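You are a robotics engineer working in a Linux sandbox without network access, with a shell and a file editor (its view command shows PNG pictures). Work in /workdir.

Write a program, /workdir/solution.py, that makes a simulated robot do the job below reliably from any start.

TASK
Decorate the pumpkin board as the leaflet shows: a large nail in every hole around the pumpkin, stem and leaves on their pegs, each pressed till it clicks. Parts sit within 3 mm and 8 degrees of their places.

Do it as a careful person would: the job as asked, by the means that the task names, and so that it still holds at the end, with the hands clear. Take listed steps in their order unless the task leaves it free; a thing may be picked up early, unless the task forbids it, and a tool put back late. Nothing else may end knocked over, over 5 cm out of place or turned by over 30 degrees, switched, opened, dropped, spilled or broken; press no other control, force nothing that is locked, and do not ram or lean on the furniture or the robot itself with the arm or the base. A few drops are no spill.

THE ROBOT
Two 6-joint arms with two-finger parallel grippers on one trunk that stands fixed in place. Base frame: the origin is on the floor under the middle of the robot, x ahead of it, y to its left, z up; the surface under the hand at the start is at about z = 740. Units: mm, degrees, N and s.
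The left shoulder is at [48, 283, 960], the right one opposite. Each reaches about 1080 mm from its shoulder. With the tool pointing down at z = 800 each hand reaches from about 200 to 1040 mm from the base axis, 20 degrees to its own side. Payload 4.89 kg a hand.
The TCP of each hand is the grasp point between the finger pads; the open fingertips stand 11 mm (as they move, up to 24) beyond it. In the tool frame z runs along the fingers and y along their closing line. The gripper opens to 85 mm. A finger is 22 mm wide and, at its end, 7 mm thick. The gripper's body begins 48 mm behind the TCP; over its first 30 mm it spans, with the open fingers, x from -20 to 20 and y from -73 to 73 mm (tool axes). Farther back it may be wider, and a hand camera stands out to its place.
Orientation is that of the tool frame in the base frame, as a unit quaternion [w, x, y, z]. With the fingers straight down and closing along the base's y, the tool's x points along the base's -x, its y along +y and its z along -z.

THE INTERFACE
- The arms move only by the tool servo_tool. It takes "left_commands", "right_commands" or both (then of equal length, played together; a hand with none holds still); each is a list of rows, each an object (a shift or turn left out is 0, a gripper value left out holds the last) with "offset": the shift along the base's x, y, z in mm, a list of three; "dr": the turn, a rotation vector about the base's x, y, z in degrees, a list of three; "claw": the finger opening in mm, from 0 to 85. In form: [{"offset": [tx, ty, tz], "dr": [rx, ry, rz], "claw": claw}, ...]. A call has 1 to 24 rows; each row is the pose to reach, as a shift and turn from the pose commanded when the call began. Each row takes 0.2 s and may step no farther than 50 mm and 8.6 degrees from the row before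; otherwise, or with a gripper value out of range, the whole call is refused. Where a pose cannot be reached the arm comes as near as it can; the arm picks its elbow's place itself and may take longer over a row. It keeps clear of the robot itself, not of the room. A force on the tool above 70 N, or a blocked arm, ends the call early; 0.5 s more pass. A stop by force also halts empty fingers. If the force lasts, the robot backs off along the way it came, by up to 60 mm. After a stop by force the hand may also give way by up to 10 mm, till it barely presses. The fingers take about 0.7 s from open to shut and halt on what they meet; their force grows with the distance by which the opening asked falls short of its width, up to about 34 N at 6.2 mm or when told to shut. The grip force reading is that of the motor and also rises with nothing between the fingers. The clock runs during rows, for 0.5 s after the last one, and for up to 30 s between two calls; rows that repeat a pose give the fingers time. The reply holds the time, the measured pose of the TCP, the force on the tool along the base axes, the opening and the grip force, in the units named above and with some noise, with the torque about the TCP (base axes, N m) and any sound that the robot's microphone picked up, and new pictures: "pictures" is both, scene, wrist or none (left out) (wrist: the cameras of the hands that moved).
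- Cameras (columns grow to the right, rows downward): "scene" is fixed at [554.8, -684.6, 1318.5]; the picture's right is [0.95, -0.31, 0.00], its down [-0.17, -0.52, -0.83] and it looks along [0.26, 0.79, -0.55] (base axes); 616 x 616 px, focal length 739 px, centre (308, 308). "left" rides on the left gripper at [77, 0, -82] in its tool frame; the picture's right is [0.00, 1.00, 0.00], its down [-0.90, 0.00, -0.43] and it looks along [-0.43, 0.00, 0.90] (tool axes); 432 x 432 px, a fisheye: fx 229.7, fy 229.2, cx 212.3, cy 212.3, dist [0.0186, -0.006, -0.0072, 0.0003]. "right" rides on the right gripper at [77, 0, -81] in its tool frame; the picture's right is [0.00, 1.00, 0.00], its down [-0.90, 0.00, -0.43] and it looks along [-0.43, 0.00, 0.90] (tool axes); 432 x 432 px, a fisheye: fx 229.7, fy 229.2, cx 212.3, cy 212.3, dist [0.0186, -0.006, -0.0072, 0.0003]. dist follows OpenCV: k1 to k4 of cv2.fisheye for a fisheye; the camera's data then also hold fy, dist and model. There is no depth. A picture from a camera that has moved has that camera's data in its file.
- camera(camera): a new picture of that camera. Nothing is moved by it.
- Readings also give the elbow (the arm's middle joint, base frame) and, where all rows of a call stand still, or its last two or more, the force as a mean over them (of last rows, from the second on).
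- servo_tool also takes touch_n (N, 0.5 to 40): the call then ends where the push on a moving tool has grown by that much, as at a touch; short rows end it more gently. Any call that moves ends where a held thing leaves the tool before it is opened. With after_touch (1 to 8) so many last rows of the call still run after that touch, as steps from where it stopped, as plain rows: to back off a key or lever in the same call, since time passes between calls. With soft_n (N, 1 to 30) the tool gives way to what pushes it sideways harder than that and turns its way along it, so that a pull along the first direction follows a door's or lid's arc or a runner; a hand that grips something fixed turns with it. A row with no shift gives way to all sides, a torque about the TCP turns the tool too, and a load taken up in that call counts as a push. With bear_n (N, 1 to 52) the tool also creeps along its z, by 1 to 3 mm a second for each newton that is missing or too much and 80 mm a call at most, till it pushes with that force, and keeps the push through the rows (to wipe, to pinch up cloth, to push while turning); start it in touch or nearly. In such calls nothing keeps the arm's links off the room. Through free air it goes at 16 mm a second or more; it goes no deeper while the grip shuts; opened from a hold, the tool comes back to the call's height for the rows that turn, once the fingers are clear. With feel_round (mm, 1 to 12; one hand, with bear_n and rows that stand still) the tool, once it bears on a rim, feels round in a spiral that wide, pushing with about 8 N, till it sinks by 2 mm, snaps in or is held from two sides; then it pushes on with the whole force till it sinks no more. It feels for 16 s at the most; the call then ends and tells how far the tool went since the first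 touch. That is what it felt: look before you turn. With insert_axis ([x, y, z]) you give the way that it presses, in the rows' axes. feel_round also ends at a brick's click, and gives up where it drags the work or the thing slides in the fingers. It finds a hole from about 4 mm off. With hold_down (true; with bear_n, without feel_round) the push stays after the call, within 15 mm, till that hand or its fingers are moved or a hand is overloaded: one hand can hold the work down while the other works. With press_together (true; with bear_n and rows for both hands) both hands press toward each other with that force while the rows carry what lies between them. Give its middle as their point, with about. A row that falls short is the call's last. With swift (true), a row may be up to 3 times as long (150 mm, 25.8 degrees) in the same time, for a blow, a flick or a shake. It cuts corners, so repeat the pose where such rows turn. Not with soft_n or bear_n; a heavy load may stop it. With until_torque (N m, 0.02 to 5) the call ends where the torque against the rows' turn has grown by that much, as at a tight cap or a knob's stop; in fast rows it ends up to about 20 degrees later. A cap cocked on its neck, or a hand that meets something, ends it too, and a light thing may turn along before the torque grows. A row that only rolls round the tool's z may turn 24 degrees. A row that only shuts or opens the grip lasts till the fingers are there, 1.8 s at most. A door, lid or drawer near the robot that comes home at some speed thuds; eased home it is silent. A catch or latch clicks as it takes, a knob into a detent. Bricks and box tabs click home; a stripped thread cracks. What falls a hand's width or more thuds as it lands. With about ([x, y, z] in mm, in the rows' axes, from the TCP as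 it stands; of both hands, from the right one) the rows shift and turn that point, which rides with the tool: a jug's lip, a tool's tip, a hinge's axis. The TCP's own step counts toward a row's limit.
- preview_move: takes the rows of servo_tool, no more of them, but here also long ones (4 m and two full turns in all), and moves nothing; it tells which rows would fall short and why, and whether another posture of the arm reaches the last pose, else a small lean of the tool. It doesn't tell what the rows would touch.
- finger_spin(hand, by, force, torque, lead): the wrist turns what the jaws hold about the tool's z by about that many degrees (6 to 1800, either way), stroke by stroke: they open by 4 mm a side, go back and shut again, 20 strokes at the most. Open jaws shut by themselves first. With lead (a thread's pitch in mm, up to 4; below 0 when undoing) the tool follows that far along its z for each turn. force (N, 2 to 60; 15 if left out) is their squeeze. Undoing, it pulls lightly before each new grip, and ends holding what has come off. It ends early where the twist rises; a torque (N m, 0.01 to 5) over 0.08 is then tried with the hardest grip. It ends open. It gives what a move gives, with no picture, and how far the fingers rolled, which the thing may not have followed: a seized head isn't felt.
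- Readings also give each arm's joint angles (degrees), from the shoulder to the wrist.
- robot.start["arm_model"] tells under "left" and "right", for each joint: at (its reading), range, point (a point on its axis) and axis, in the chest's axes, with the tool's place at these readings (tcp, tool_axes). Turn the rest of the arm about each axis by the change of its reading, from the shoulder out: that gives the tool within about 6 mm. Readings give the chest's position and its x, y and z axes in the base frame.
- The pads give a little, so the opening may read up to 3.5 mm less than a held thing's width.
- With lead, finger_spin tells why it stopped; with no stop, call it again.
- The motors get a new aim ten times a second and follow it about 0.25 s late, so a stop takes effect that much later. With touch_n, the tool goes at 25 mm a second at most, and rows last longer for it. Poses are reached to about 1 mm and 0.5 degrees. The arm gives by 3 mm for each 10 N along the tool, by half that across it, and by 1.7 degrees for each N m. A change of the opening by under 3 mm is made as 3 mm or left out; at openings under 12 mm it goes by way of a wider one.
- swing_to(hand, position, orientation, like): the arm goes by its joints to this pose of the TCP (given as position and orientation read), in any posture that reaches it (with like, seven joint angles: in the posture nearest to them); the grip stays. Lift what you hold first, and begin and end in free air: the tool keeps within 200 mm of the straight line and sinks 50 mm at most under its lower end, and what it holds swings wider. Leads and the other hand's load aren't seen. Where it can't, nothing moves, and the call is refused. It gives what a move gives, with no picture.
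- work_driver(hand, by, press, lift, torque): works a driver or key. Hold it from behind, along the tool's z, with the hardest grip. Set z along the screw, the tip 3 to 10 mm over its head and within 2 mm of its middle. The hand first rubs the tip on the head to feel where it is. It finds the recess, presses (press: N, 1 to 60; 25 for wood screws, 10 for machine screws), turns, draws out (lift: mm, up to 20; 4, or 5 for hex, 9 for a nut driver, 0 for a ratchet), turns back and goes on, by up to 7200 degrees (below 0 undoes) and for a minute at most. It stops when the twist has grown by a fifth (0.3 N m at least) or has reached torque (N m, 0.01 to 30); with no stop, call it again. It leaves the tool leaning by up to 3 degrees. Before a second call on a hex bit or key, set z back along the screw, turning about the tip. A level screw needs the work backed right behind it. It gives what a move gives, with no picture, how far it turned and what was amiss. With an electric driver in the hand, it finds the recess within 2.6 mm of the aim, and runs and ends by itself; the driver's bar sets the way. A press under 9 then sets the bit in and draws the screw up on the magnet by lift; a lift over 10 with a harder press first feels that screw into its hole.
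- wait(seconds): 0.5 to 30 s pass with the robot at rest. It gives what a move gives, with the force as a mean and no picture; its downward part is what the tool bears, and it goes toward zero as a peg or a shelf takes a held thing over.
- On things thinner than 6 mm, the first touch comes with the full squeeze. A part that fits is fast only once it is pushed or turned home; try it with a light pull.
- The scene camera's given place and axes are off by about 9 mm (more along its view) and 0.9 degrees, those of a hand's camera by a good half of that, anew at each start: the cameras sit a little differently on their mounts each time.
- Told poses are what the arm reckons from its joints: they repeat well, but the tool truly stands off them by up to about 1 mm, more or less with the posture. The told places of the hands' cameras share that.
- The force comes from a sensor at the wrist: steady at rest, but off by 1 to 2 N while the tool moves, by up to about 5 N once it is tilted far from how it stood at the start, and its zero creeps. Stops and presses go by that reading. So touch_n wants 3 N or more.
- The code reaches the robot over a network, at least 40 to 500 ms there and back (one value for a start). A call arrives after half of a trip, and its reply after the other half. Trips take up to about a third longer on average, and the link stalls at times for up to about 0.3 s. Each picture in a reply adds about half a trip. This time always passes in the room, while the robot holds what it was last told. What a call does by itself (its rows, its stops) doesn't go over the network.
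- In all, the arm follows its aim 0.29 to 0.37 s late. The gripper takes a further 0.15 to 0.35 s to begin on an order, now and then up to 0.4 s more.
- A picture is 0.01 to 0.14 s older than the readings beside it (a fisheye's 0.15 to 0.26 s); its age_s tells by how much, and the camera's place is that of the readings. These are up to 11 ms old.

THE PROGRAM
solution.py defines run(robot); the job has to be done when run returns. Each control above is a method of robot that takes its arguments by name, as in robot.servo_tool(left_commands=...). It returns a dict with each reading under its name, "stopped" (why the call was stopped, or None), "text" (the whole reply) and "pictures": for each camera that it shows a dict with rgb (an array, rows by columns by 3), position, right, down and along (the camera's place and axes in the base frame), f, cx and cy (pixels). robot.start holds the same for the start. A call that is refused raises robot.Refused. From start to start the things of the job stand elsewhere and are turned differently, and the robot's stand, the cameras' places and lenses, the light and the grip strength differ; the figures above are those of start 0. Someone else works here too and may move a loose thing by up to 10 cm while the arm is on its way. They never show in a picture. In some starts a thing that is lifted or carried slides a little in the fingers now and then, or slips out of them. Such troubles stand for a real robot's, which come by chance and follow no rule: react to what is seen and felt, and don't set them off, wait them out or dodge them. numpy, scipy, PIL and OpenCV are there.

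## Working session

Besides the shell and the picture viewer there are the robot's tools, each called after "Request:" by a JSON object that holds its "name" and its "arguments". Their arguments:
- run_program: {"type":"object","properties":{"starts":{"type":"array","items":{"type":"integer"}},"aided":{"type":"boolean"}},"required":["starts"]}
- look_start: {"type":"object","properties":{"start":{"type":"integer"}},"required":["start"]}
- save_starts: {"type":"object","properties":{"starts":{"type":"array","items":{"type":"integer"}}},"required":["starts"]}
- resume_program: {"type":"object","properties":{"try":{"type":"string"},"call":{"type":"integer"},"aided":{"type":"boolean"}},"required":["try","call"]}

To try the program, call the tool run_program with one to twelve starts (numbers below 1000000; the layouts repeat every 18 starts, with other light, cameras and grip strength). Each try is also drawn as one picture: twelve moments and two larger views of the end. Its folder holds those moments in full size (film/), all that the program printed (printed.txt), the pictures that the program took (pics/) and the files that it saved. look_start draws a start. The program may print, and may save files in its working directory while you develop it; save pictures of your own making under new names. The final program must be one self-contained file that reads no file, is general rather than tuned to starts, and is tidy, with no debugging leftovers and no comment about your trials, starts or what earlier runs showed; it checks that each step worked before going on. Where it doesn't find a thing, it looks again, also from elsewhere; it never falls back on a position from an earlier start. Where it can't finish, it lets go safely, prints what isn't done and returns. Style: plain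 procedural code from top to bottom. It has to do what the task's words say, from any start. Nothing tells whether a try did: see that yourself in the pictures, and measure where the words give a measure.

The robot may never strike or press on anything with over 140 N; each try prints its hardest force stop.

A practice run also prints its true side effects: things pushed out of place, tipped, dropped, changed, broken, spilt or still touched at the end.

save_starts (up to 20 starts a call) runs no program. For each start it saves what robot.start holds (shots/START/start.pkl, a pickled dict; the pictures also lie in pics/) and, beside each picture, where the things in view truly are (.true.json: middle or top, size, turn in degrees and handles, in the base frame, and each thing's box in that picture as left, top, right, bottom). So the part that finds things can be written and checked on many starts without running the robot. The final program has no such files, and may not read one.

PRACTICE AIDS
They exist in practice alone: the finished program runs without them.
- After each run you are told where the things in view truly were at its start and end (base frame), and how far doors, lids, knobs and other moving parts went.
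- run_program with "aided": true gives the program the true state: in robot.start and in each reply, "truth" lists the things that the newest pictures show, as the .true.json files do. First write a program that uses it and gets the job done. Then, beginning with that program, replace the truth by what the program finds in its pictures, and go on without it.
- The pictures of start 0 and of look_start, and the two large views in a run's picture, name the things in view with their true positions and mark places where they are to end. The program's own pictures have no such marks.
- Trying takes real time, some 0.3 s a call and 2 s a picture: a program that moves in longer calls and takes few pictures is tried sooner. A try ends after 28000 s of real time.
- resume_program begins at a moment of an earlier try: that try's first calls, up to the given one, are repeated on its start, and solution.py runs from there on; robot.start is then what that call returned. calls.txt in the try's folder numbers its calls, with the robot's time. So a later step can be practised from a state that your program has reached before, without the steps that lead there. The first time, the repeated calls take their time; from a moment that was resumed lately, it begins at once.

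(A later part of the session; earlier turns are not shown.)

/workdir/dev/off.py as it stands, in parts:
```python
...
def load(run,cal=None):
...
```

```bash
cd /workdir; cat src/70_arm.py src/75_survey.py src/90_run.py
```

```text
# ---------------------------------------------------------------- moving the hands

def call(name, **arguments):
    reply = getattr(S['robot'], name)(**arguments)
    if 'left_position' in reply:
        S['reading'] = reply
    S['clicked'] |= 'snap' in reply['text']
    return reply


def measured(hand):
    w, x, y, z = S['reading'][hand + '_orientation']
    return np.array(S['reading'][hand + '_position'], float), Rotation.from_quat([x, y, z, w]).as_matrix()


def opening_of(hand):
    return S['reading'][hand + '_opening']


def look(hand):
    """A picture from the hand's camera, with the nails that stand in the board masked."""
    raw = call('camera', camera=hand)['pictures'][hand]
    pic = prepare(raw, hand, *measured(hand), opening_of(hand))
    for hole in set(S['set']) - set(PEGS):
        foot = np.r_[placed(S['board'], HOLES[hole]), board_top(hand)]
        for box in ((-2.5, 2.5, -2.5, 2.5, 0, NAIL_STANDS), (-6, 6, -6, 6, NAIL_STANDS - 2, NAIL_STANDS + 1)):
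            cv2.fillConvexPoly(pic['clear'], hull_of(pic, foot + corners_of(box)), 0)
    return pic


def take_bearings(hand):
    """Goes on from where the hand is found to be."""
    position, axes = S['told'][hand] = measured(hand)
    yaw = heading_of(axes[:2, 1]) - 90
    tilt = np.degrees(np.arctan2(axes[2, 0], -axes[2, 2]))
    S['pose'][hand] = unwound(hand, np.r_[position, yaw, tilt])


def lose(hand):
    """Notes where to look for the held thing: where it came from, and first where the hand is."""
    S['search'] = [S['held']['thing']['pose'][:2], measured(hand)[0][:2]]
    S['held'] = None


def follow(hand, poses, opening=None, touch=None):
    """Plays the poses, one to a row. Returns whether a touch ended the move; any other stop is trouble."""
    for first in range(0, len(poses), 24):
        position, axes = S['told'][hand]
        rows = [dict(offset=(pose[:3] - position).tolist(),
                     dr=Rotation.from_matrix(attitude(*pose[3:]) @ axes.T).as_rotvec(degrees=True).tolist(),
                     **({} if opening is None else {'claw': float(opening)})) for pose in poses[first:first + 24]]
        reply = call('servo_tool', **{hand + '_commands': rows}, **({} if touch is None else {'touch_n': touch}))
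        last = np.array(poses[first:first + 24][-1])
        touched = 'as much as was asked' in reply['text']
        if 'left the tool' in reply['text'] and S['held']:
            lose(hand)
        if not touched and (reply['stopped'] or 'stopped in row' in reply['text'] or 'out of reach' in reply['text']):
            take_bearings(hand)
            raise RuntimeError(f'the {hand} hand was stopped on its way')
        if touched:
            last[2] = measured(hand)[0][2]
        S['pose'][hand], S['told'][hand] = last, (last[:3], attitude(*last[3:]))
        if touched:
            return True
    return False


def glide(hand, goal, opening=None):
    """Goes straight to a pose in free air, and comes to rest there."""
    if np.degrees(Rotation.from_matrix(measured(hand)[1] @ S['told'][hand][1].T).magnitude()) > 0.9:
        take_bearings(hand)
    rows = between(unwound(hand, S['pose'][hand]), unwound(hand, goal))
    follow(hand, np.r_[rows, rows[-1:]], opening)


def travel(hand, goal, opening, room):
    """Goes to a pose by a clear way; a hand with a load keeps its grip. Returns whether there was a way."""
    load, opening = (S['held']['load'], None) if S['held'] else (NO_LOAD, opening)
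    widest = max(opening or 0, opening_of(hand))
    start = S['pose'][hand]
    lifted = start if is_clear(hand, start[None], widest, room, 5.0, load)[0] else hover(hand, start, widest, room, load, 10)
    rows = None if lifted is None else route(hand, lifted, goal, widest, room, load)
    if rows is None:
        return False
    if lifted is not start:
        rise(hand, lifted[2] - start[2])
    follow(hand, rows, opening)
    return True


def lower(hand, depth, touch=3.5, step=0.6):
    """Lowers the hand by up to this depth; returns whether it met something."""
    return follow(hand, between(S['pose'][hand], raised(S['pose'][hand], -depth), step=step), touch=touch)


def rise(hand, height, step=10.0):
    rows = between(S['pose'][hand], raised(S['pose'][hand], height), step=step)
    follow(hand, np.r_[rows, rows[-1:]])


def set_fingers(hand, opening):
    call('servo_tool', **{hand + '_commands': [{'claw': float(opening)}]})
    return opening_of(hand)


def parked(hand):
    return np.array([420, 370 * SIDE[hand], 1000, 0, 0], float)


def activate(hand):
    """Makes way for one hand by parking the other."""
    other = S['active']
    if other not in (hand, None) and not travel(other, parked(other), 50, obstacles(other)):
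        high = within_reach(other, raised(S['pose'][other], max(S['table'][other] + 130 - S['pose'][other][2], 0)))
        for pose in (high, np.r_[640, 150 * SIDE[other], 950, high[3], 0], parked(other)):
            glide(other, pose)
    S['active'] = hand


# ---------------------------------------------------------------- looking over the table

HIGH_VIEWS = {'right': ((650, -480, 0), (650, -280, 0), (650, -50, 0), (850, -50, 0), (850, -280, 0), (850, -480, 0),
                        (900, -560, -90), (900, -330, -140)),
              'left': ((650, 350, 0), (650, 130, 0), (850, 130, 0), (850, 350, 0), (900, 300, -140))}
RING_VIEWS = ((10, 0, 190, 0, 0), (20, 0, 105, 0, 0), (-40, 0, 120, 70, -25), (-20, 60, 120, 120, 10),
              (0, -40, 120, -70, -20), (-30, -20, 120, -110, 15))
SURE = 0.48


def within_reach(hand, pose):
    """The pose, drawn back toward the robot as far as the arm needs."""
    poses = np.array([moved(pose, (-back, 0, 0)) for back in range(0, 300, 5)])
    return poses[np.argmax(strain(hand, poses) < 2)]


def look_from(hand, poses):
    """Pictures from those of the poses that can be got to, if need be higher up."""
    activate(hand)
    room, pics = obstacles(hand), []
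    for pose in poses:
        for lift in (0, 40, 90):
            goal = within_reach(hand, raised(np.array(pose, float), lift))
            if is_clear(hand, goal[None], 85, room, 10.0)[0] and travel(hand, goal, 85, room):
                pics.append(look(hand))
                break
    return pics


def look_over(hand, spots, lowest, attitudes=None, opening=85):
    """Pictures from close over the spots, with the hand in one of the attitudes or turned as it suits."""
    activate(hand)
    room, pics = obstacles(hand), []
    for spot in spots:
        handy = [(S['pose'][hand][3] + yaw, tilt, abs(yaw) / 10 + abs(tilt) / 3)
                 for yaw in range(-160, 161, 40) for tilt in (0, 25, -25)]
        poses = islice(viewpoints(hand, spot, attitudes or handy, room, opening, lowest), 5)
        if any(travel(hand, pose, opening, room) for pose in poses):
            pics.append(look(hand))
    return pics


def look_from_high():
    pics = []
    for hand in HANDS:
        activate(None)
        for x, y, yaw in HIGH_VIEWS[hand]:
            glide(hand, within_reach(hand, np.array([x, y, S['table'][hand] + 270, yaw, 0.0])), 85)
            pics.append(look(hand))
        glide(hand, parked(hand))
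        learn_table_hue(hand, [pic for pic in pics if pic['hand'] == hand])
    return pics


def calibrate(hand):
    """Views the board's rings from all sides, to learn how the hand's camera truly sits."""
    pics = []
    for spread in (1.0, 0.5):
        pics += look_from(hand, [(S['board'][0] + dx, S['board'][1] + SIDE[hand] * dy, S['table'][hand] + height,
                                  SIDE[hand] * yaw * spread, tilt) for dx, dy, height, yaw, tilt in RING_VIEWS])
        pose = adjust_mount(hand, pics, S['board'])
        if pose is not None:
            S['board'] = pose
            S['calibrated'].append(hand)
            return pics
    raise RuntimeError(f'the {hand} camera did not make out the holes')


def follow_board(pic, fit=track_board):
    """Takes the board's pose from a close picture; returns whether the picture showed it."""
    pose = fit(pic, S['board'], [k for k in range(len(HOLES)) if k not in S['set']])
    if pose is not None:
        S['board'] = pose
    return pose is not None


def find_board(hand):
    """Looks at the board from above and finds its pose anew."""
    for dx, dy, height in ((-20, 0, 170), (-40, 40, 240), (-30, -40, 200), (0, 0, 140)):
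        middle = placed(S['board'], PUMPKIN_MIDDLE)
        for pic in look_from(hand, [(middle[0] + dx, middle[1] + dy, S['table'][hand] + height, 0, 10)]):
            if follow_board(pic):
                return
            rough, score = search_board([pic], middle, 130, np.arange(0, 360, 6.0))
            if score > 0.6:
                S['board'] = rough
    raise RuntimeError('the board is not to be seen')


def add_things(pics, part_points, nail_points):
    """Adds what the pictures show to the known loose things; returns whether any of it is new and sure."""
    news = False
    for name in set(PEGS) - set(S['set']):
        part = find_part(name, pics, part_points)
        if part:
            news |= not any(thing['name'] == name for thing in S['loose'])
            paint(S['others'], placed(part['pose'], part_outline(name)), 0, 14)
            S['loose'] = [thing for thing in S['loose'] if thing['name'] != name] + [dict(part, failed=[])]
    for nail in find_lying_nails(pics, nail_points):
        known = [thing for thing in S['loose'] if thing['name'] == 'nail' and same_nail(nail['pose'], thing['pose'])]
        if not known:
            news |= nail['score'] > SURE
            S['loose'].append(dict(nail, failed=[]))
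        elif nail['score'] > known[0]['score']:
            known[0].update(nail)
    return news


def search_around(hand, spot):
    """Looks about a spot for what was moved or dropped; returns whether anything new was found."""
    pics = look_over(hand, [spot] + [spot + 75 * along(bearing) for bearing in (45, 135, 225, 315)], 160)
    return bool(pics) and add_things(pics, grid(spot, 190, 2.0), grid(spot, 160, 1.0))


def survey():
    """Maps the table and finds the board and every loose thing; each survey looks from other places."""
    again = len(S['calibrated']) == len(HANDS)
    S['surveys'] += 1
    shift = again * 60 * along(S['surveys'] * 125)
    pics = look_from_high()
    S['board'], score = search_board(pics, np.array([760, 50]), 330, np.arange(0, 360, 6.0), 4.0)
    if score < 0.6:
        raise RuntimeError('the board is not to be seen')
    S['loose'] = []
    map_table(pics)
    for hand in HANDS:
        if hand in S['calibrated']:
            find_board(hand)
        else:
            pics += calibrate(hand)
        lanes = S['left'] + shift[1] - np.array((900, 765, 630) if hand == 'right' else (210, 350, 490))
        z = S['table'][hand] + 145
        poses = [(x + shift[0], y, z, 0, 0) for x, ys in ((600, lanes), (760, lanes[::-1]), (900, lanes)) for y in ys]
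        pics += look_from(hand, poses + [(900, y - 50, z + 15, -140, 0) for y in lanes[::-1]])
        for pose, outline in again * slabs():
            points, normals = edge_points(outline, 80)
            spots = placed(pose, points + 25 * normals)
            pics += look_over(hand, spots[SIDE[hand] * (spots[:, 1] - S['board'][1]) >= 0], 125)
    map_table(pics)
    add_things(pics, cells(2), cells(1)[360:1400, 100:900])
    S['loose'] += [dict(nail, failed=[]) for nail in find_standing_nails(pics)]
    note('SURVEY', [(t['name'][:2], t['pose'].round().tolist(), round(float(t['score']), 2)) for t in S['loose']])


# ---------------------------------------------------------------- the job

GOALS = [*PEGS, *range(len(HOLES))]


def promise(thing):
    """How well worth a try the thing is; a nail seldom lies on the board or a block."""
    aloft = thing['name'] == 'nail' and thing['foot'] > 0 and not thing['standing']
    return thing['score'] - 0.2 * len(thing['failed']) - 0.15 * aloft


def choose(goal):
    """The thing to take next and how, or None. Nails beside the board go first, while it is still bare."""
    def rank(thing):
        return np.linalg.norm(thing['pose'][:2] - S['board'][:2]) / 5000 - min(promise(thing), 0.55) - (promise(thing) > 0.9)

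    things = [thing for thing in S['loose'] if thing['name'] == (goal if goal in PEGS else 'nail') and promise(thing) > 0.1]
    for thing in sorted(things, key=rank):
        plan = plan_pick(thing, goal)
        if plan:
            return thing, *plan[1:]
        note('no plan', thing['pose'], thing['score'])
    return None


def fetch(goal, thing, hand, grip, direct):
    """Takes the thing, and sets it into its place if the grip allows that."""
    note('GOAL', goal, hand, grip['kind'], grip['tilt'], direct)
    activate(hand)
    S['clicked'] = False
    thing['failed'].append(grip_key(hand, grip))
    if not look_closely(hand, thing, grip):
        forget(thing)
        if thing['score'] > SURE:
            S['search'] = [spot for spot in (thing.get('origin'), thing['pose'][:2]) if spot is not None]
    elif thing['score'] < SURE and len(thing['failed']) == 1:
        thing['failed'] = ['faint']
    elif take(hand, thing, grip) and direct:
        (set_part if goal in PEGS else set_nail)(hand, goal)


def advance(goal):
    """Does the next thing that the goal needs; returns False where nothing is left to try."""
    hand = S['active']
    if goal in S['set']:
        finish(hand, goal)
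    elif S['held']:
        lay_down(hand, goal)
    elif S['search']:
        note('search', S['search'][-1])
        if search_around(hand, S['search'].pop()):
            S['search'] = []
    elif choice := choose(goal):
        fetch(goal, *choice)
    elif S['surveys'] < 5:
        survey()
    else:
        return False
    return True


def withdraw():
    if S['held']:
        put_down_here(S['active'])
    activate(None)


def run(robot):
    S.update(robot=robot, reading=robot.start, clicked=False, told={}, pose={}, active=None, held=None, loose=[], search=[],
             set=[], done=[], calibrated=[], surveys=0, mount={hand: np.zeros(6) for hand in HANDS},
             table={hand: 740.0 for hand in HANDS}, **{'table hue': {}})
    troubles = (RuntimeError, ValueError, IndexError, robot.Refused)
    for hand in HANDS:
        take_bearings(hand)
    for hand in HANDS:
        glide(hand, parked(hand))
    for goal in GOALS:
        for _ in range(50):
            try:
                if goal in S['done'] or not advance(goal):
                    break
            except troubles as trouble:
                note('TROUBLE', repr(trouble), traceback.format_exc().split('File')[-1].replace('\n', ' ')[-150:] if not isinstance(trouble, RuntimeError) else '')
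    for _ in range(3):
        try:
            withdraw()
        except troubles as trouble:
            print(trouble)
    missing = [goal if goal in PEGS else f'nail {goal + 1}' for goal in GOALS if goal not in S['done']]
    print('Not done: ' + ', '.join(missing) if missing else 'Done: every part and nail has clicked home.')
```

```bash
cd /workdir; cat src/80_act.py dev/hook.py dev/tail.py dev/u2.py dev/u9.py dev/u1.py
```

```text
# ---------------------------------------------------------------- taking and laying down

LOOK_OPENING = 50


def forget(thing):
    S['loose'] = [other for other in S['loose'] if other is not thing]


def look_closely(hand, thing, grip):
    """Looks at the thing with the hand turned as it is to grip; returns whether it is still there."""
    room, pose = obstacles(hand), grip_pose(hand, thing, grip)
    opening = max(LOOK_OPENING, grip['opening'] + 8)
    middle = np.mean(shapes_of(thing)[0][0], 0)
    pics = look_over(hand, [middle], 125, [(*pose[3:], 0)], opening) or look_over(hand, [middle], 125)
    for width in (opening, grip['opening']):
        over = hover(hand, pose, width, room)
        if over is not None and travel(hand, over, width, room):
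            pics.append(look(hand))
            break
    if not pics:
        raise RuntimeError(f"there is no way to the {thing['name']}")
    if thing['name'] != 'nail':
        found = [find_part(thing['name'], pics, grid(middle, 80, 2.0))]
    else:
        found = find_standing_nails(pics) if thing['standing'] else find_lying_nails(pics, grid(middle, 50, 1.0), 0.3)
        others = [other for other in S['loose'] if other is not thing and other['name'] == 'nail' and other['score'] > SURE]
        found = [nail for nail in found if np.linalg.norm(nail['pose'][:2] - middle) < 35
                 and not any(same_nail(nail['pose'], other['pose']) for other in others)]
    note('look', thing['name'], thing['pose'], thing['score'], '->', [(f['pose'].round(1).tolist(), round(float(f['score']), 2), round(float(f.get('doubt', f.get('agreement', 0))), 2)) for f in found if f])
    if not any(found):
        return False
    thing.update(found[0])
    return True


def take(hand, thing, grip):
    """Grips the thing and lifts it; returns whether the fingers hold it as planned."""
    room, pose = obstacles(hand, thing, thing['foot']), grip_pose(hand, thing, grip)
    if not can_grip(hand, thing, grip, room, 'tight'):
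        note('cannot grip')
        return False
    load = load_of(hand, thing, grip)
    over = hover(hand, pose, grip['opening'], room, load)
    if not travel(hand, over, grip['opening'], room):
        note('no way to grip')
        return False
    pose = unwound(hand, pose)
    ends = carried(pose, hand_points(round(grip['opening']))[0])
    if grip['kind'] == 'faces':
        floor, reach = 0.8, 2.3
    elif thing.get('standing'):
        floor, reach = 0.0, 0.0
    else:
        floor = ends[:, 2].min() - S['table'][hand] - thing['foot']
        reach = floor + 2.5
    touched = lower(hand, over[2] - pose[2] - 4, 6.0, 4.0) or lower(hand, 4 + reach)
    height = S['pose'][hand][2] - pose[2] + floor
    note('take', hand, grip['kind'], grip['tilt'], grip['yaw'], grip['point'], 'touched', touched, height, measured(hand)[0] - pose[:3])
    if height < 2.5:
        rise(hand, max(floor, 0.4) if touched else reach)
        width = set_fingers(hand, 0)
        note('width', width, S['reading'][hand + '_gripper_force'])
        if abs(width - grip['width']) < 2.6 and (width > 1 or grip['kind'] == 'faces'):
            forget(thing)
            low = S['pose'][hand][2] - S['table'][hand] - thing['foot']
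            S['held'] = dict(thing=thing, grip=grip, load=load, width=width, low=low, tries=0)
            rise(hand, over[2] - pose[2], 5.0)
            return True
        set_fingers(hand, grip['opening'])
    rise(hand, over[2] - S['pose'][hand][2])
    return False


def check_grip(hand):
    held, width = S['held'], opening_of(hand)
    if abs(width - held['width']) > 1.5:
        held['width'] = width
        if width < 1:
            lose(hand)
        raise RuntimeError(f"the {held['thing']['name']} has slipped")


def carry(hand, goal):
    if not travel(hand, goal, None, obstacles(hand)):
        raise RuntimeError(f"there is no way to carry the {S['held']['thing']['name']}")
    check_grip(hand)


def let_go(hand, lift=30):
    set_fingers(hand, max(S['held']['grip']['opening'], opening_of(hand) + 6))
    S['held'] = None
    rise(hand, lift, 6.0)


def put_down_here(hand):
    """Lowers the held thing onto whatever is under it."""
    lower(hand, S['pose'][hand][2] - S['table'][hand], 4.0, 2.5)
    S['search'] = [S['pose'][hand][:2]]
    let_go(hand)


def lay_down(hand, goal):
    """Lays the held thing on a free spot, turned so that it is easy to take."""
    held = S['held']
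    thing, grip = held['thing'], held['grip']
    held['tries'] += 1
    if grip['kind'] == 'head':
        thing = dict(thing, standing=False)
        grip = grips_for(thing)[0]
    lying = plan_rest(hand, thing, grip, goal) if held['tries'] < 3 else None
    if lying is None:
        put_down_here(hand)
        return
    pose = grip_pose(hand, lying, grip)
    carry(hand, raised(pose, 35))
    lower(hand, 28, 5.0, 3.0) or lower(hand, 7.5)
    note('laid', lying['pose'], S['pose'][hand][2] - pose[2], opening_of(hand))
    let_go(hand)
    S['loose'].append(dict(lying, score=1.0, origin=thing['pose'][:2]))


# ---------------------------------------------------------------- setting things into the board

PROBES = ((0, 0), (1.8, 0), (-1.8, 0), (0.9, 1.6), (-0.9, -1.6), (0.9, -1.6), (-0.9, 1.6), (3.6, 0), (-3.6, 0))


def over_pumpkin(hand, hole):
    """Brings the held nail over the pumpkin's middle, turned as the hole needs it, and finds the board from there."""
    for _ in range(3):
        yaws = setting_yaws(hand, hole, obstacles(hand))
        if not yaws:
            break
        middle = placed(S['board'], PUMPKIN_MIDDLE) - 20 * along(yaws[0])
        carry(hand, nail_pose(hand, middle, 14, yaws[0]))
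        before = S['board']
        if not follow_board(look(hand)):
            find_board(hand)
        elif np.abs(S['board'] - before).max() < 5:
            return middle, S['pose'][hand][3]
    raise RuntimeError('there is no way to the hole')


def set_nail(hand, hole):
    """Feels the held nail into the hole and pushes it down."""
    middle, yaw = over_pumpkin(hand, hole)
    note('board', S['board'])
    if not (lower(hand, 8, 5.0, 2.0) or lower(hand, 11)):
        raise RuntimeError('the nail does not reach the board')
    drop = S['pose'][hand][2] - nail_pose(hand, middle, 0, yaw)[2]
    S['note'] = dict(hole=hole, drop=drop)
    tip = HELD_TIP + drop * NAIL_AXIS
    S['held']['load'] = np.linspace(HELD_HEAD, tip, 10)
    rise(hand, 9)
    spot = placed(S['board'], HOLES[hole])
    carry(hand, nail_pose(hand, spot, 8, yaw, tip))
    seen = follow_board(look(hand), fit_board)
    note('nail', hole, 'yaw', yaw, 'drop', drop, seen, placed(np.r_[0, 0, -yaw], placed(S['board'], HOLES[hole]) - spot))
    spot = placed(S['board'], HOLES[hole])
    for offset in PROBES:
        flat = nail_pose(hand, placed(np.r_[spot, yaw], offset), 0, yaw, tip)
        glide(hand, raised(flat, 2.5))
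        lower(hand, 7, 3.0, 0.5)
        depth = flat[2] - S['pose'][hand][2]
        note('probe', offset, depth, placed(np.r_[0, 0, -yaw], (measured(hand)[0] - flat[:3])[:2]))
        if depth > 1.0:
            check_grip(hand)
            S['set'].append(hole)
            lower(hand, 21 - depth, 17.0, 0.8)
            note('pushed', flat[2] - measured(hand)[0][2], placed(np.r_[0, 0, -yaw], (measured(hand)[0] - flat[:3])[:2]), S['clicked'], S['reading'][hand + '_wrist_force'])
            return
        rise(hand, 2.5)
    rise(hand, 10)


def held_part(hand, pic, guess):
    """The held part's pose as the picture shows it."""
    name = S['held']['thing']['name']
    foot = measured(hand)[0][2] - S['table'][hand] - S['held']['low']
    pose, agreement = fit_outline([pic], part_outline(name), guess, foot, PART_THICK, 2)
    note('held', pose - guess, agreement)
    if agreement < 0.4:
        raise RuntimeError(f'the {name} has shifted in the fingers')
    return pose


def set_part(hand, name):
    """Works the held part onto its peg and pushes it down."""
    grip = S['held']['grip']
    attitudes = [(*grip_pose(hand, on_board(name), grip)[3:], 0)]
    pics = look_over(hand, [placed(S['board'], PUMPKIN_MIDDLE)], 165, attitudes, S['held']['width'])
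    if not (pics and follow_board(pics[0])):
        find_board(hand)
    home = grip_pose(hand, on_board(name), grip)
    home[2] = board_top(hand) + S['held']['low']
    carry(hand, raised(home, 30))
    home, part = unwound(hand, home), on_board(name)['pose']
    for height in (14, 11.5):
        pic = look(hand)
        seen = follow_board(pic, fit_board)
        error = (measured(hand)[0] - home[:3])[:2]
        part = held_part(hand, pic, part + np.r_[error, 0])
        goal = on_board(name)['pose']
        spin = wrap(goal[2] - part[2])
        note('part', name, goal - part, seen, S['board'])
        home = np.r_[placed(np.r_[goal[:2], spin], home[:2] + error - part[:2]), home[2], home[3] + spin, home[4]]
        part = goal
        glide(hand, raised(home, height))
    lower(hand, 6, 3.0, 0.4)
    note('touch', S['pose'][hand][2] - home[2], measured(hand)[0] - home[:3])
    for radius in (0.8, 1.4, 2.0, 2.6, None):
        height = S['pose'][hand][2] - home[2]
        if height < PEG_TALL - 1.6:
            check_grip(hand)
            S['set'].append(name)
            lower(hand, height + 7, 17.0, 0.7)
            note('pushed', measured(hand)[0] - home[:3], S['clicked'], S['reading'][hand + '_wrist_force'])
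            return
        if radius:
            top = raised(home, height - 1.3)
            spiral = [moved(top, np.r_[(radius - 0.6 + a / 1200) * along(a), 0]) for a in np.linspace(0, 720, 20)]
            follow(hand, [top, *spiral, top, top])
            lower(hand, 3, 3.0, 0.4)
            note('wiggled', radius, S['pose'][hand][2] - home[2], measured(hand)[0] - home[:3])
    rise(hand, 20)


def place_of(goal):
    """Where the thing for this goal stands, and how high its top is over the board."""
    return (placed(S['board'], PEGS[goal]), PART_THICK) if goal in PEGS else (placed(S['board'], HOLES[goal]), NAIL_STANDS)


def is_on_peg(hand, name):
    spot = place_of(name)[0]
    pics = look_over(hand, [spot], 150)
    part = find_part(name, pics, grid(spot, 80, 2.0)) if pics else None
    note('on peg', part and part['pose'] - on_board(name)['pose'])
    return bool(part) and np.linalg.norm(part['pose'][:2] - spot) < 5 and abs(wrap(part['pose'][2] - S['board'][2])) < 12


def press_home(hand, goal):
    """Presses on the set thing with the shut fingers till it clicks; returns how high it then stands, or None."""
    spot, top = place_of(goal)
    room = obstacles(hand)
    poses = np.array([pose_for(np.array([0, 0, fingertip(0)]), np.r_[spot, board_top(hand) + top], yaw, tilt)
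                      for yaw in range(-180, 180, 15) for tilt in (0, -8, 8, -16, 16, -25, 25)])
    costs = strain(hand, raised(poses, 25)) + np.abs(poses[:, 4]) / 4 + np.abs(wrap(poses[:, 3] - S['pose'][hand][3])) / 90
    for pose in poses[np.argsort(costs)[:20]]:
        if is_clear(hand, raised(pose, 6)[None], 0, room)[0] and travel(hand, raised(pose, 25), 0, room):
            touched = lower(hand, 13, 6.0, 3.0) or lower(hand, 15)
            rest = S['reading'][hand + '_wrist_force'][2]
            note('press touch', touched, measured(hand)[0] - pose[:3], rest)
            for _ in range(12):
                if touched and not S['clicked'] and S['reading'][hand + '_wrist_force'][2] - rest < 47:
                    rise(hand, -2.5, 0.8)
                    note('press', measured(hand)[0] - pose[:3], S['reading'][hand + '_wrist_force'], S['clicked'])
            height = measured(hand)[0][2] - pose[2]
            rise(hand, pose[2] + 25 - S['pose'][hand][2], 5.0)
            return height if touched else None
    raise RuntimeError('there is no way to press')


def finish(hand, goal):
    """Lets go of the set thing and sees to it that it has clicked."""
    if S['held']:
        let_go(hand, 25)
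    height = 0.0
    if not S['clicked']:
        find_board(hand)
        height = press_home(hand, goal) if goal not in PEGS or is_on_peg(hand, goal) else None
    if height is None:
        S['set'].remove(goal)
        S['search'] = [place_of(goal)[0]]
    elif S['clicked'] or height < 0.6:
        S['done'].append(goal)

# ---- dev only
import pickle, time, traceback
np.set_printoptions(precision=2, suppress=True, linewidth=200)
LOG=[]
_call=call
def call(name, **kw):
    r=_call(name,**kw); S['n']=S.get('n',0)+1
    extra=[l[:260] for l in r['text'].split('\n') if not l.startswith(('left_','right_','time','chest','left joints','right joints')) and l.strip()]
    if name=='camera':
        h=kw['camera']; pic=dict(r['pictures'][h]); pic['rgb']=np.asarray(pic['rgb'],np.uint8); pic['cam']=h; pic['n']=S['n']
        import inspect; pic['tag']='/'.join(f.function for f in inspect.stack()[2:5])
        pic['state']={k:v for k,v in S['reading'].items() if k not in ('pictures','arm_model','truth')}; pic['truth']=r.get('truth')
        pic['S']=pickle.dumps({k:S.get(k) for k in ('board','set','done','held','blocks','loose','note')})
        LOG.append(pic)
    elif extra and not ('as much as was asked' in extra[0] and len(extra)==1): note('TEXT',*extra)
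    return r
NOTES=[]
def note(*a):
    NOTES.append(f"{S.get('n',0)} t{S['reading']['time']:.0f} "+' '.join(f'{x:.2f}' if isinstance(x,(float,np.floating)) else str(x) for x in a))
def dump():
    pickle.dump(LOG,open('log.pkl','wb')); open('notes.txt','w').write('\n'.join(NOTES)+'\n')
    pickle.dump({k:v for k,v in S.items() if k not in ('robot','reading')},open('S.pkl','wb'))
_run=run
def run(robot):
    t=time.process_time()
    try: _run(robot)
    finally:
        dump(); print('cpu',round(time.process_time()-t),'pics',len(LOG),'surveys',S.get('surveys'),'trouble',sum('TROUBLE' in n for n in NOTES))
exec(open('/workdir/dev/off.py').read())
def loadrun(run):
    L=pickle.load(open(f'/workdir/runs/{run}/log.pkl','rb')); S.update(pickle.load(open(f'/workdir/runs/{run}/S.pkl','rb')))
    return L
def prep(p):
    S.update(pickle.loads(p['S']))
    q=prepare(p,p['cam'],*pose_of(p['state'],p['cam']),p['state'][p['cam']+'_opening']); q['tag']=p['tag']; q['n']=p['n']; return q
def note(*a): pass
def why(hand,pose,opening,room,fit='tight'):
    ends,body=hand_points(round(opening)); out=[]
    for pts,layer,m in ((ends,fit,0),(body,'body',2),(None,'arm',8)):
        sp=(posture(hand,pose[None])[3][:,:,None]+45*BALL).reshape(-1,3) if pts is None else carried(pose,pts)
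        c=sp[:,2]-S['table'][hand]-lookup(room[layer],sp)-m
        if c.min()<0: out.append(f'{layer}{c.min():.0f}@{sp[c.argmin()].round()}')
    return out
def fixold():
    if 'extent' in S: S['front'],S['left']=S['extent'][0][0]+7,S['extent'][1][1]
exec(open('/workdir/dev/u2.py').read())
cases=[('014_start0',(1053,1055),(961.3,107.6,192.5)),('014_start3',(754,756),(710,-126,21)),('014_start3',(940,942),(710,-126,21)),
('014_start3',(234,236),(746.7,188.6,177)),('014_start3',(935,937),(746.7,188.6,177)),('014_start3',(774,776),(697.2,190.3,174.3)),('014_start5',(1206,1208),(708,168,40)),
('014_start3',(754,756),(774.2,-41.3,325)),('014_start3',(766,768),(794,5.4,180.4))]
rows=[]; last=None
for run,ns,pose in cases:
    if run!=last: L=loadrun(run); fixold(); last=run
    pics=[prep(p) for p in L if ns[0]-1<=p['n']<=ns[1]]
    pose=np.array(pose); ground=surface_kinds(),supports(1); foot=float(lookup(ground[1],pose))
    m,w=nail_patch(pics,pose,foot,ground,NAIL_SLOPE)
    ims=[np.dstack([128+m*400]*3)*np.where(w[...,None]>0,1,[1,.5,.5])]
    for q in pics[:2]:
        ims.append(sample(q,at_height(placed(pose,PATCH),S['table'][q['hand']]+foot+4),'rgb',cv2.INTER_CUBIC))
    while len(ims)<3: ims.append(ims[0]*0)
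    rows+=ims
mont(rows,3,size=(161*3,41*3))
exec(open('/workdir/dev/off.py').read())
run=sys.argv[1]; ns=[int(a) for a in sys.argv[2:]]
L=pickle.load(open(f'/workdir/runs/{run}/log.pkl','rb'))
ims=[]
for n in ns:
    p=min(L,key=lambda p:abs(p['n']-n)); print(p['n'],p['tag'],p['state'][p['cam']+'_position'])
    im=np.ascontiguousarray(np.asarray(p['rgb']).copy()); cv2.putText(im,str(p['n']),(5,20),0,0.6,(255,0,0),2); ims.append(im)
mont(ims,min(3,len(ims)),size=540)
```

```bash
cd /workdir; cat dev/off.py; for f in t18 t19 t20 u3 u4 u5 u6 u7 u8; do echo "#### $f"; cat dev/$f.py; done; cat dev/par.sh; ls runs; du -sh runs
```

```text
# offline helpers
import glob,pickle,sys,time
for f in sorted(glob.glob('/workdir/src/[0-8]*.py')): exec(compile(open(f).read(),f,'exec'))
np.set_printoptions(precision=2, suppress=True, linewidth=200)
def pose_of(st,h):
    q=st[h+'_orientation']; return np.array(st[h+'_position'],float),Rotation.from_quat([q[1],q[2],q[3],q[0]]).as_matrix()
def run_of(s): return f'010_start{s}' if s<9 else f'011_start{s}'
def load(run,cal=None):
    S['mount']={h:np.zeros(6) for h in HANDS}; S['table']={h:740.0 for h in HANDS}
    if cal: S['mount'],S['table'],S['board']=cal
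    L=pickle.load(open(f'/workdir/runs/{run}/log.pkl','rb')); pics=[]; things=[]
    for p in L:
        for t in p.get('truth') or []:
            if not any(u['name']==t['name'] and np.linalg.norm(np.subtract(u['centre'],t['centre']))<2 for u in things): things.append(t)
        if p['cam'] in HANDS:
            q=prepare(p,p['cam'],*pose_of(p['state'],p['cam']),p['state'][p['cam']+'_opening']); q['tag']=p['tag']; pics.append(q)
    return pics,things
def mont(ims,cols,out='/workdir/v/a.png',size=None):
    ims=[np.clip(i,0,255).astype(np.uint8) for i in ims]
    ims=[np.dstack([i]*3) if i.ndim==2 else i[:,:,::-1] for i in ims]
    if size: ims=[cv2.resize(i,size if isinstance(size,tuple) else (size,size),interpolation=cv2.INTER_CUBIC) for i in ims]
    while len(ims)%cols: ims.append(np.zeros_like(ims[0]))
    cv2.imwrite(out,np.vstack([np.hstack(ims[i:i+cols]) for i in range(0,len(ims),cols)]))
#### t18
exec(open('/workdir/dev/off.py').read())
PARK={h:np.array([420,370*SIDE[h],1000,0,0.]) for h in HANDS}
def setup(s):
    S.update(pickle.load(open(f'/workdir/dev/map{s}.pkl','rb')))
    parts,N,St=pickle.load(open(f'/workdir/dev/things{s}.pkl','rb'))
    for n,p in parts.items(): paint(S['others'],placed(p['pose'],part_outline(n)),0,14)
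    L=pickle.load(open(f'/workdir/runs/{run_of(s)}/log.pkl','rb'))
    T=[t for p in L for t in p.get('truth') or [] if t['name']=='large nail']
    N=[n for n in N if min(np.linalg.norm(n['pose'][:2]-t['centre'][:2]) for t in T)<7 or n['score']>0.55]
    S['loose']=[dict(t,failed=[]) for t in list(parts.values())+N+St]; S['done']=[]; S['pose']=dict(PARK); S['active']='right'
if __name__=='__main__':
  for s in map(int,sys.argv[1].split(',')):
    setup(s); out=[]; t0=time.time()
    for goal in list(PEGS)+list(range(16)):
        cands=[t for t in S['loose'] if t['name']==(goal if goal in PEGS else 'nail')]
        plan=None
        for t in cands:
            plan=plan_pick(t,goal)
            if plan: break
        if plan is None:
            out.append(f'NONE{goal}:'+str([t['pose'].round().tolist() for t in cands]))
            if goal in PEGS: continue
            break
        c,h,g,d=plan; S['active']=h; S['loose']=[u for u in S['loose'] if u is not t]
        room=obstacles(h,None,t['foot']); load=load_of(h,t,g)
        a=hover(h,grip_pose(h,t,g),g['opening'],room,load); room=obstacles(h)
        v=next(viewpoints(h,t['pose'][:2],[(a[3],a[4],0)],room,50),None)
        tag=f"{h[0]}{g['kind'][0:2]}{g['tilt']:.0f}:{c:.0f}"
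        if v is None: tag+='!V'
        elif route(h,PARK[h],v,50,room) is None: tag+='!R0'
        if d:
            if goal in PEGS: b=hover(h,grip_pose(h,on_board(goal),g),g['width'],room,load)
            else:
                yaw=setting_yaws(h,goal,room)[0]; b=nail_pose(h,placed(S['board'],PUMPKIN_MIDDLE)-20*along(yaw),14,yaw)
        else:
            r=plan_rest(h,t,g,goal); tag='*'+tag
            b=None if r is None else hover(h,grip_pose(h,r,g),g['width'],room,load)
        if b is None: tag+='!B'
        elif route(h,a,b,g['width'],room,load) is None: tag+='!R1'
        out.append(tag); S['done'].append(goal)
    print(s,*out,f'{time.time()-t0:.0f}s',flush=True)
#### t19
exec(open('/workdir/dev/off.py').read())
cal=pickle.load(open('/workdir/dev/cal.pkl','rb'))
for s in (9,16,12):
    pics,things=load(run_of(s),cal[s])
    hi=[p for p in pics if p['tag']=='high']
    if s==9: mont([p['rgb'] for p in hi[:5]]+[hi[9]['rgb']],3,size=520)
    y0=S['board'][1]
    best=[]
    for foot in np.arange(978,1000,2.):
      for lean in np.arange(10,40,1.):
        u,v=np.meshgrid(np.arange(-150,150,2.),np.arange(10,200,2.))
        P=np.stack([foot+v*np.sin(np.radians(lean)),y0+u,740+v*np.cos(np.radians(lean))],-1)
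        I=[(sample(p,P),visible(p,P)) for p in hi]
        I=[(a-cv2.GaussianBlur(a,(0,0),6),m) for a,m in I]
        sc=sum((a*b*m*n).sum() for i,(a,m) in enumerate(I) for b,n in I[:i])/sum(((a*a+b*b)*m*n).sum()/2 for i,(a,m) in enumerate(I) for b,n in I[:i])
        best.append((sc,foot,lean))
    print(s,sorted(best)[-3:])
#### t20
src=open('/workdir/dev/t18.py').read().split("if __name__")[0]; exec(src)
def why(hand,pose,opening,room):
    ends,body=hand_points(round(opening)); out=[]
    for pts,layer,m in ((ends,'tight',0),(body,'body',2),(None,'arm',8)):
        sp=(posture(hand,pose[None])[3][:,:,None]+45*BALL).reshape(-1,3) if pts is None else carried(pose,pts)
        c=sp[:,2]-S['table'][hand]-lookup(room[layer],sp)-m
        if c.min()<0: out.append(f'{layer}{c.min():.0f}@{sp[c.argmin()].round()}')
    return out
if __name__=='__main__':
  for s in (5,6):
    setup(s); t=S['loose'][0]; print(s,t['pose'])
    for h in ('right',):
        room=obstacles(h,t)
        for g in grips_for(t)[::2]:
            p=grip_pose(h,t,g); sp,hd,roll,_=posture(h,np.array([p,raised(p,30)]))
            if sp[0]<850: print(h,round(wrap(p[3])),g['tilt'],sp.round(),roll[0].round(),why(h,p,g['opening'],room))
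#### u3
exec(open('/workdir/dev/u2.py').read())
L=loadrun('013_start7')
ps=[p for p in L if p['tag'].startswith('set_nail')]
print([p['n'] for p in ps])
ims=[]
for p in ps[3:6]+ps[-9:]:
    q=prep(p); pos,ax=q['tool']
    uv=project(q,np.array([HELD_HEAD,HELD_TIP])@ax.T+pos); print(p['n'],uv.round(1).tolist())
    im=cv2.resize(q['rgb'][130:290,132:292],None,fx=2.5,fy=2.5,interpolation=cv2.INTER_CUBIC)
    for u in uv: cv2.circle(im,tuple(np.round((u-[132,130]+0.5)*2.5-0.5).astype(int)),6,(255,0,0),1)
    ims.append(im)
mont(ims,3)
#### u4
exec(open('/workdir/dev/u2.py').read())
L=loadrun('013_start7')
rng=np.random.default_rng(0)
for p in L:
    if not p['tag'].startswith(('set_nail','set_part','look_closely')): continue
    q=prep(p); b=S['board']
    for hole in set(S['done']) - set(PEGS):
        foot = np.r_[placed(S['board'], HOLES[hole]), board_top(q['hand'])]
        for box in ((-2.5, 2.5, -2.5, 2.5, 0, NAIL_STANDS), (-6, 6, -6, 6, NAIL_STANDS - 2, NAIL_STANDS + 1)):
            cv2.fillConvexPoly(q['clear'], hull_of(q, foot + corners_of(box)), 0)
    e=[k for k in range(16) if k not in S['done']]
    f=fit_board(q,b,e); g=track_board(q,b+rng.uniform(-1,1,3)*[15,15,6],e); h=track_board(q,b+np.r_[60*along(rng.uniform(0,360)),10],e)
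    if p['tag'].startswith('look') and f is None and g is None and h is None: continue
    print(p['n'],p['tag'][:10],q['hand'],f,None if g is None else g-b,None if h is None else h-b)
#### u5
exec(open('/workdir/dev/u2.py').read())
L=loadrun('014_start1')
print(S['extent'])
for p in L:
    if 60<p['n']<92 and p['cam']=='left':
        st=p['state']; pos,ax=pose_of(st,'left'); yaw=heading_of(ax[:2,1])-90; tilt=np.degrees(np.arctan2(ax[2,0],-ax[2,2]))
        sp,h,r,pts=posture('left',np.r_[pos,yaw,tilt][None])
        print(p['n'],pos,round(yaw),st['left_elbow'],st['left_joint angles'],'model elbow',pts[0,-1],'maxy',pts[0,:,1].max().round())
for s in (0,1,3,4,5,6):
    L=loadrun(f'014_start{s}'); print(s,S['extent'],max(p['state']['left_elbow'][1] for p in L),min(p['state']['right_elbow'][1] for p in L))
for s in range(18):
    m=pickle.load(open(f'dev/map{s}.pkl','rb')); print(s,m['extent'] if isinstance(m,dict) else type(m))
#### u6
exec(open('/workdir/dev/u2.py').read())
ims=[]
for s in (1,4,0):
    L=loadrun(f'014_start{s}')
    S['mount']={h:np.zeros(6) for h in HANDS}; S['table']={h:740.0 for h in HANDS}
    pics=[prep(p) for p in L[:13]]
    for h in HANDS: learn_table_hue(h,[p for p in pics if p['hand']==h])
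    hue,seen=hue_mosaic(pics,cells(2),0)
    v=cv2.GaussianBlur(hue.sum(-1),(0,0),1)
    im=cv2.applyColorMap(np.clip((v+0.1)/0.4*255,0,255).astype(np.uint8),cv2.COLORMAP_JET)[:,:,::-1].copy()
    im[~seen]=0
    ims.append(im)
    if s==1: raw=[pics[8]['rgb'],pics[11]['rgb'],pics[12]['rgb']]
top=[cv2.resize(r,(500,500)) for r in raw]
out=np.vstack([np.hstack(top),np.hstack(ims)])
cv2.imwrite('v/a.png',np.clip(out,0,255).astype(np.uint8)[:,:,::-1])
#### u7
exec(open('/workdir/dev/u2.py').read())
ims=[]
for s in (0,1,3,4,5,6):
    L=loadrun(f'014_start{s}')
    S['mount']={h:np.zeros(6) for h in HANDS}; S['table']={h:740.0 for h in HANDS}
    pics=[prep(p) for p in L[:13]]
    for h in HANDS: learn_table_hue(h,[p for p in pics if p['hand']==h])
    S['board'], score = search_board(pics, np.array([760, 50]), 330, np.arange(0, 360, 6.0), 4.0)
    map_table(pics)
    print(s,S['front'],S['left'],CORNER[0]+np.argmax(S['others'][900]>1000))
    ims.append(cv2.resize(cv2.applyColorMap(np.clip(S['others']/270*255,0,255).astype(np.uint8),cv2.COLORMAP_JET)[:,:,::-1],(500,800)))
mont(ims,3)
#### u8
exec(open('/workdir/dev/u2.py').read())
for s,pose in ((5,(1036.9,-264.8,43)),(6,(980.3,-208.1,153.8))):
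    L=loadrun(f'014_start{s}'); fixold(); S['set']=[]; S['done']=[]
    t=dict(name='stem',pose=np.array(pose),foot=0.0,failed=[],score=1); S['loose']=[t]
    h='right'; room=obstacles(h,t)
    print(s,plan_pick(t,'stem'))
    for g in grips_for(t)[::2]:
        p=grip_pose(h,t,g); sp,hd,roll,_=posture(h,np.array([p,raised(p,30)]))
        if sp[0]<850: print(g['kind'],round(wrap(p[3])),g['tilt'],sp.round(),roll[0].round(),why(h,p,g['opening'],room))
cd /workdir; export OMP_NUM_THREADS=1; (python3 dev/$1 0,1,2,3,4,5,6,7,8 $2 > /tmp/a.txt 2>&1 &  python3 dev/$1 9,10,11,12,13,14,15,16,17 $2 > /tmp/b.txt 2>&1; wait); cat /tmp/a.txt /tmp/b.txt
002_start7
003_start7
004_start7
005_start7
006_start7
007_start7
008_start7
009_start7
010_start0
010_start1
010_start2
010_start3
010_start4
010_start5
010_start6
010_start7
010_start8
011_start10
011_start11
011_start12
011_start13
011_start14
011_start15
011_start16
011_start17
011_start9
012_start2
012_start8
013_start7
014_start0
014_start1
014_start3
014_start4
014_start5
014_start6
2.8G	runs
```

```bash
cd /workdir; for f in t15 t16 t17; do echo "#### $f"; cat dev/$f.py; done; python3 - <<'E'
import pickle
L=pickle.load(open('/workdir/runs/010_start3/log.pkl','rb'))
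print(len(L),[p['tag'] for p in L][::4])
T=[t for p in L for t in p.get('truth') or [] if t['name']=='large nail']
print(T[0])
print(pickle.load(open('/workdir/dev/map3.pkl','rb')).keys())
E
ls runs/014_start3; grep -c . runs/014_start3/notes.txt
```

```text
#### t15
exec(open('/workdir/dev/off.py').read())
import json
for s in (7,9,12,17,15,11,16):
    L=pickle.load(open(f'/workdir/runs/{run_of(s)}/log.pkl','rb')); things=[]
    TT=[t for p in L for t in p.get('truth') or []]
    print(s,'pics with truth',sum(1 for p in L if p.get('truth')),len(L))
    for t in TT:
        if not any(u['name']==t['name'] and np.linalg.norm(np.subtract(u['centre'],t['centre']))<2 for u in things): things.append(t)
    print(sorted([tuple(int(round(v)) for v in t['centre']) for t in things if t['name']=='large nail']), [t['name'] for t in things if t['name']!='large nail'])
    parts,N,St=pickle.load(open(f'/workdir/dev/things{s}.pkl','rb'))
    T=[t for t in things if t['name']=='large nail']
    print('   unmatched',[(n['pose'].round().tolist(),round(float(n['score']),2)) for n in N if min(np.linalg.norm(n['pose'][:2]-t['centre'][:2]) for t in T)>7][:5])
#### t16
exec(open('/workdir/dev/off.py').read())
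cal=pickle.load(open('/workdir/dev/cal.pkl','rb'))
s=int(sys.argv[1])
pics,things=load(run_of(s),cal[s]); S.update(pickle.load(open(f'/workdir/dev/map{s}.pkl','rb')))
pts=cells(1)[200:1150,150:850]
tot=np.zeros(pts.shape[:2]+(3,));W=np.zeros(pts.shape[:2])
for p in pics:
    q=at_height(pts,743.+lookup(supports(),pts)); w=view_weight(p,q)**3; tot+=w[...,None]*sample(p,q,'rgb'); W+=w
im=np.clip(tot/(W[...,None]+1e-30),0,255).astype(np.uint8).copy()
for t in things:
    if t['name']=='large nail': cv2.circle(im,tuple(np.round(np.array(t['centre'][:2])-pts[0,0]).astype(int)),26,(255,0,255),1)
im=np.ascontiguousarray(np.rot90(im[::-1],1))
mont([im],1,size=(im.shape[1]*3//2,im.shape[0]*3//2))
#### t17
exec(open('/workdir/dev/off.py').read())
ims=[]
for r in ('006_start7','008_start7','009_start7'):
    L=pickle.load(open(f'/workdir/runs/{r}/log.pkl','rb'))
    print([(p['cam'],p['tag']) for p in L])
    for p in L:
        if p['cam']=='right' and r!='009_start7' or p['tag']=='over': ims.append(p['rgb'][90:330,92:332])
mont(ims[:10],5,size=380)
38 ['survey', 'survey', 'survey', 'cal', 'cal', 'survey', 'survey', 'survey', 'cal', 'scene']
{'name': 'large nail', 'centre': [747.0, 189.0, 743.0], 'size': [11.0, 11.0, 40.0], 'yaw': 108.0, 'tilt': 84, 'foot_top_z': [734.0, 752.0]}
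dict_keys(['mount', 'table', 'board', 'table hue', 'blocks', 'extent', 'others', 'foreign'])
S.pkl
calls.txt
film
film.png
log.pkl
notes.txt
pics
printed.txt
solution.py
822
```

```bash
cd /workdir; grep -v -E "SURVEY|probe|press|stops so far| board |pushed" runs/014_start3/notes.txt | awk '$1>1040' | cut -c1-210 | head -90
```

```text
1041 t2676 look nail [775.71 -42.49 318.29] 0.58 -> [([775.9, -42.6, 317.6], 0.51, 0.79)]
1044 t2684 take left faces 30 100 [ 0.    0.   26.18] touched True 0.54 [-0.06 -0.72 -0.26]
1046 t2688 width 0.00 26.40
1050 t2702 laid [580. 240.  40.] -0.50 0.00
1052 t2706 GOAL 13 left head 50.00 True
1057 t2719 look nail [580. 240.  40.] 1.00 -> []
1057 t2719 search [580. 240.]
1067 t2734 search [775.89 -42.64]
1077 t2754 no plan [696.45 190.17 173.65] 0.39
1077 t2754 GOAL 13 left faces 10 False
1082 t2776 look nail [ 710.54 -126.1    20.78] 0.33 -> [([710.1, -126.0, 21.1], 0.34, 0.51)]
1082 t2776 no plan [696.45 190.17 173.65] 0.39
1082 t2776 no plan [749.5  188.09 355.09] 0.51
1082 t2776 no plan [616.85 -45.53 209.6 ] 0.44
1082 t2776 no plan [640.67 -36.65 182.68] 0.42
1082 t2776 no plan [1137.23 -212.42  329.83] 0.35
1082 t2776 GOAL 13 left faces 0 False
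1086 t2791 look nail [820.    18.1   90.22] 0.25 -> []
1086 t2791 no plan [696.45 190.17 173.65] 0.39
1086 t2791 no plan [749.5  188.09 355.09] 0.51
1086 t2791 no plan [616.85 -45.53 209.6 ] 0.44
1086 t2791 no plan [640.67 -36.65 182.68] 0.42
1086 t2791 no plan [1137.23 -212.42  329.83] 0.35
1086 t2791 no plan [669.58 -48.01 139.18] 0.38
1086 t2791 GOAL 13 left head 50.00 True
1090 t2805 look nail [ 776.74 -149.6   277.45] 0.39 -> []
1090 t2805 no plan [696.45 190.17 173.65] 0.39
1090 t2805 no plan [749.5  188.09 355.09] 0.51
1090 t2805 no plan [616.85 -45.53 209.6 ] 0.44
1090 t2805 no plan [640.67 -36.65 182.68] 0.42
1090 t2805 no plan [1137.23 -212.42  329.83] 0.35
1090 t2805 no plan [669.58 -48.01 139.18] 0.38
1090 t2805 GOAL 13 left faces 0 False
1095 t2826 look nail [611.91 -79.11 169.65] 0.38 -> []
1095 t2826 no plan [696.45 190.17 173.65] 0.39
1095 t2826 no plan [749.5  188.09 355.09] 0.51
1095 t2826 no plan [616.85 -45.53 209.6 ] 0.44
1095 t2826 no plan [640.67 -36.65 182.68] 0.42
1095 t2826 no plan [1137.23 -212.42  329.83] 0.35
1095 t2826 no plan [669.58 -48.01 139.18] 0.38
1095 t2826 GOAL 13 left shank 0 False
1099 t2840 look nail [794.54 105.37 176.7 ] 0.34 -> [([769.6, 117.5, 246.9], 0.54, 0.68), ([785.8, 88.9, 244.5], 0.36, 0.71)]
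1099 t2840 cannot grip
1099 t2840 no plan [696.45 190.17 173.65] 0.39
1099 t2840 no plan [749.5  188.09 355.09] 0.51
1099 t2840 no plan [616.85 -45.53 209.6 ] 0.44
1099 t2840 no plan [640.67 -36.65 182.68] 0.42
1099 t2840 no plan [1137.23 -212.42  329.83] 0.35
1099 t2840 no plan [669.58 -48.01 139.18] 0.38
1099 t2840 no plan [769.6  117.46 246.87] 0.54
1099 t2840 no plan [674.45 -69.76 298.87] 0.33
1099 t2840 GOAL 13 left faces 10 False
1103 t2856 look nail [778.38 -71.79 200.73] 0.32 -> [([769.1, -38.6, 147.4], 0.49, 1.0)]
1103 t2856 cannot grip
1103 t2856 no plan [696.45 190.17 173.65] 0.39
1103 t2856 no plan [749.5  188.09 355.09] 0.51
1103 t2856 no plan [616.85 -45.53 209.6 ] 0.44
1103 t2856 no plan [640.67 -36.65 182.68] 0.42
1103 t2856 no plan [1137.23 -212.42  329.83] 0.35
1103 t2856 no plan [669.58 -48.01 139.18] 0.38
1103 t2856 no plan [769.6  117.46 246.87] 0.54
1103 t2856 no plan [674.45 -69.76 298.87] 0.33
1103 t2856 GOAL 13 left faces 0 False
1107 t2872 look nail [702.97 -45.08 270.37] 0.29 -> [([698.1, -63.1, 180.9], 0.49, 0.89)]
1107 t2872 cannot grip
1107 t2872 no plan [696.45 190.17 173.65] 0.39
1107 t2872 no plan [749.5  188.09 355.09] 0.51
1107 t2872 no plan [616.85 -45.53 209.6 ] 0.44
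1107 t2872 no plan [640.67 -36.65 182.68] 0.42
1107 t2872 no plan [1137.23 -212.42  329.83] 0.35
1107 t2872 no plan [669.58 -48.01 139.18] 0.38
1107 t2872 no plan [769.6  117.46 246.87] 0.54
1107 t2872 no plan [674.45 -69.76 298.87] 0.33
1107 t2872 no plan [698.13 -63.1  180.91] 0.49
1107 t2872 no plan [ 713.15 -154.68  232.64] 0.31
1107 t2872 GOAL 13 left faces 0 False
1111 t2893 look nail [769.1  -38.59 147.36] 0.49 -> []
1111 t2893 search [769.1  -38.59]
1121 t2908 no plan [696.45 190.17 173.65] 0.39
1121 t2908 no plan [749.5  188.09 355.09] 0.51
1121 t2908 no plan [616.85 -45.53 209.6 ] 0.44
1121 t2908 no plan [769.04 -38.06 152.19] 0.43
1121 t2908 no plan [640.67 -36.65 182.68] 0.42
1121 t2908 no plan [1137.23 -212.42  329.83] 0.35
1121 t2908 GOAL 13 left head 50.00 True
1126 t2934 look nail [ 780.14 -149.3   262.26] 0.41 -> [([794.8, -134.9, 176.2], 0.46, 0.29), ([791.9, -126.9, 180.9], 0.3, 0.26)]
1126 t2934 no plan [696.45 190.17 173.65] 0.39
1126 t2934 no plan [749.5  188.09 355.09] 0.51
1126 t2934 no plan [616.85 -45.53 209.6 ] 0.44
1126 t2934 no plan [769.04 -38.06 152.19] 0.43
```

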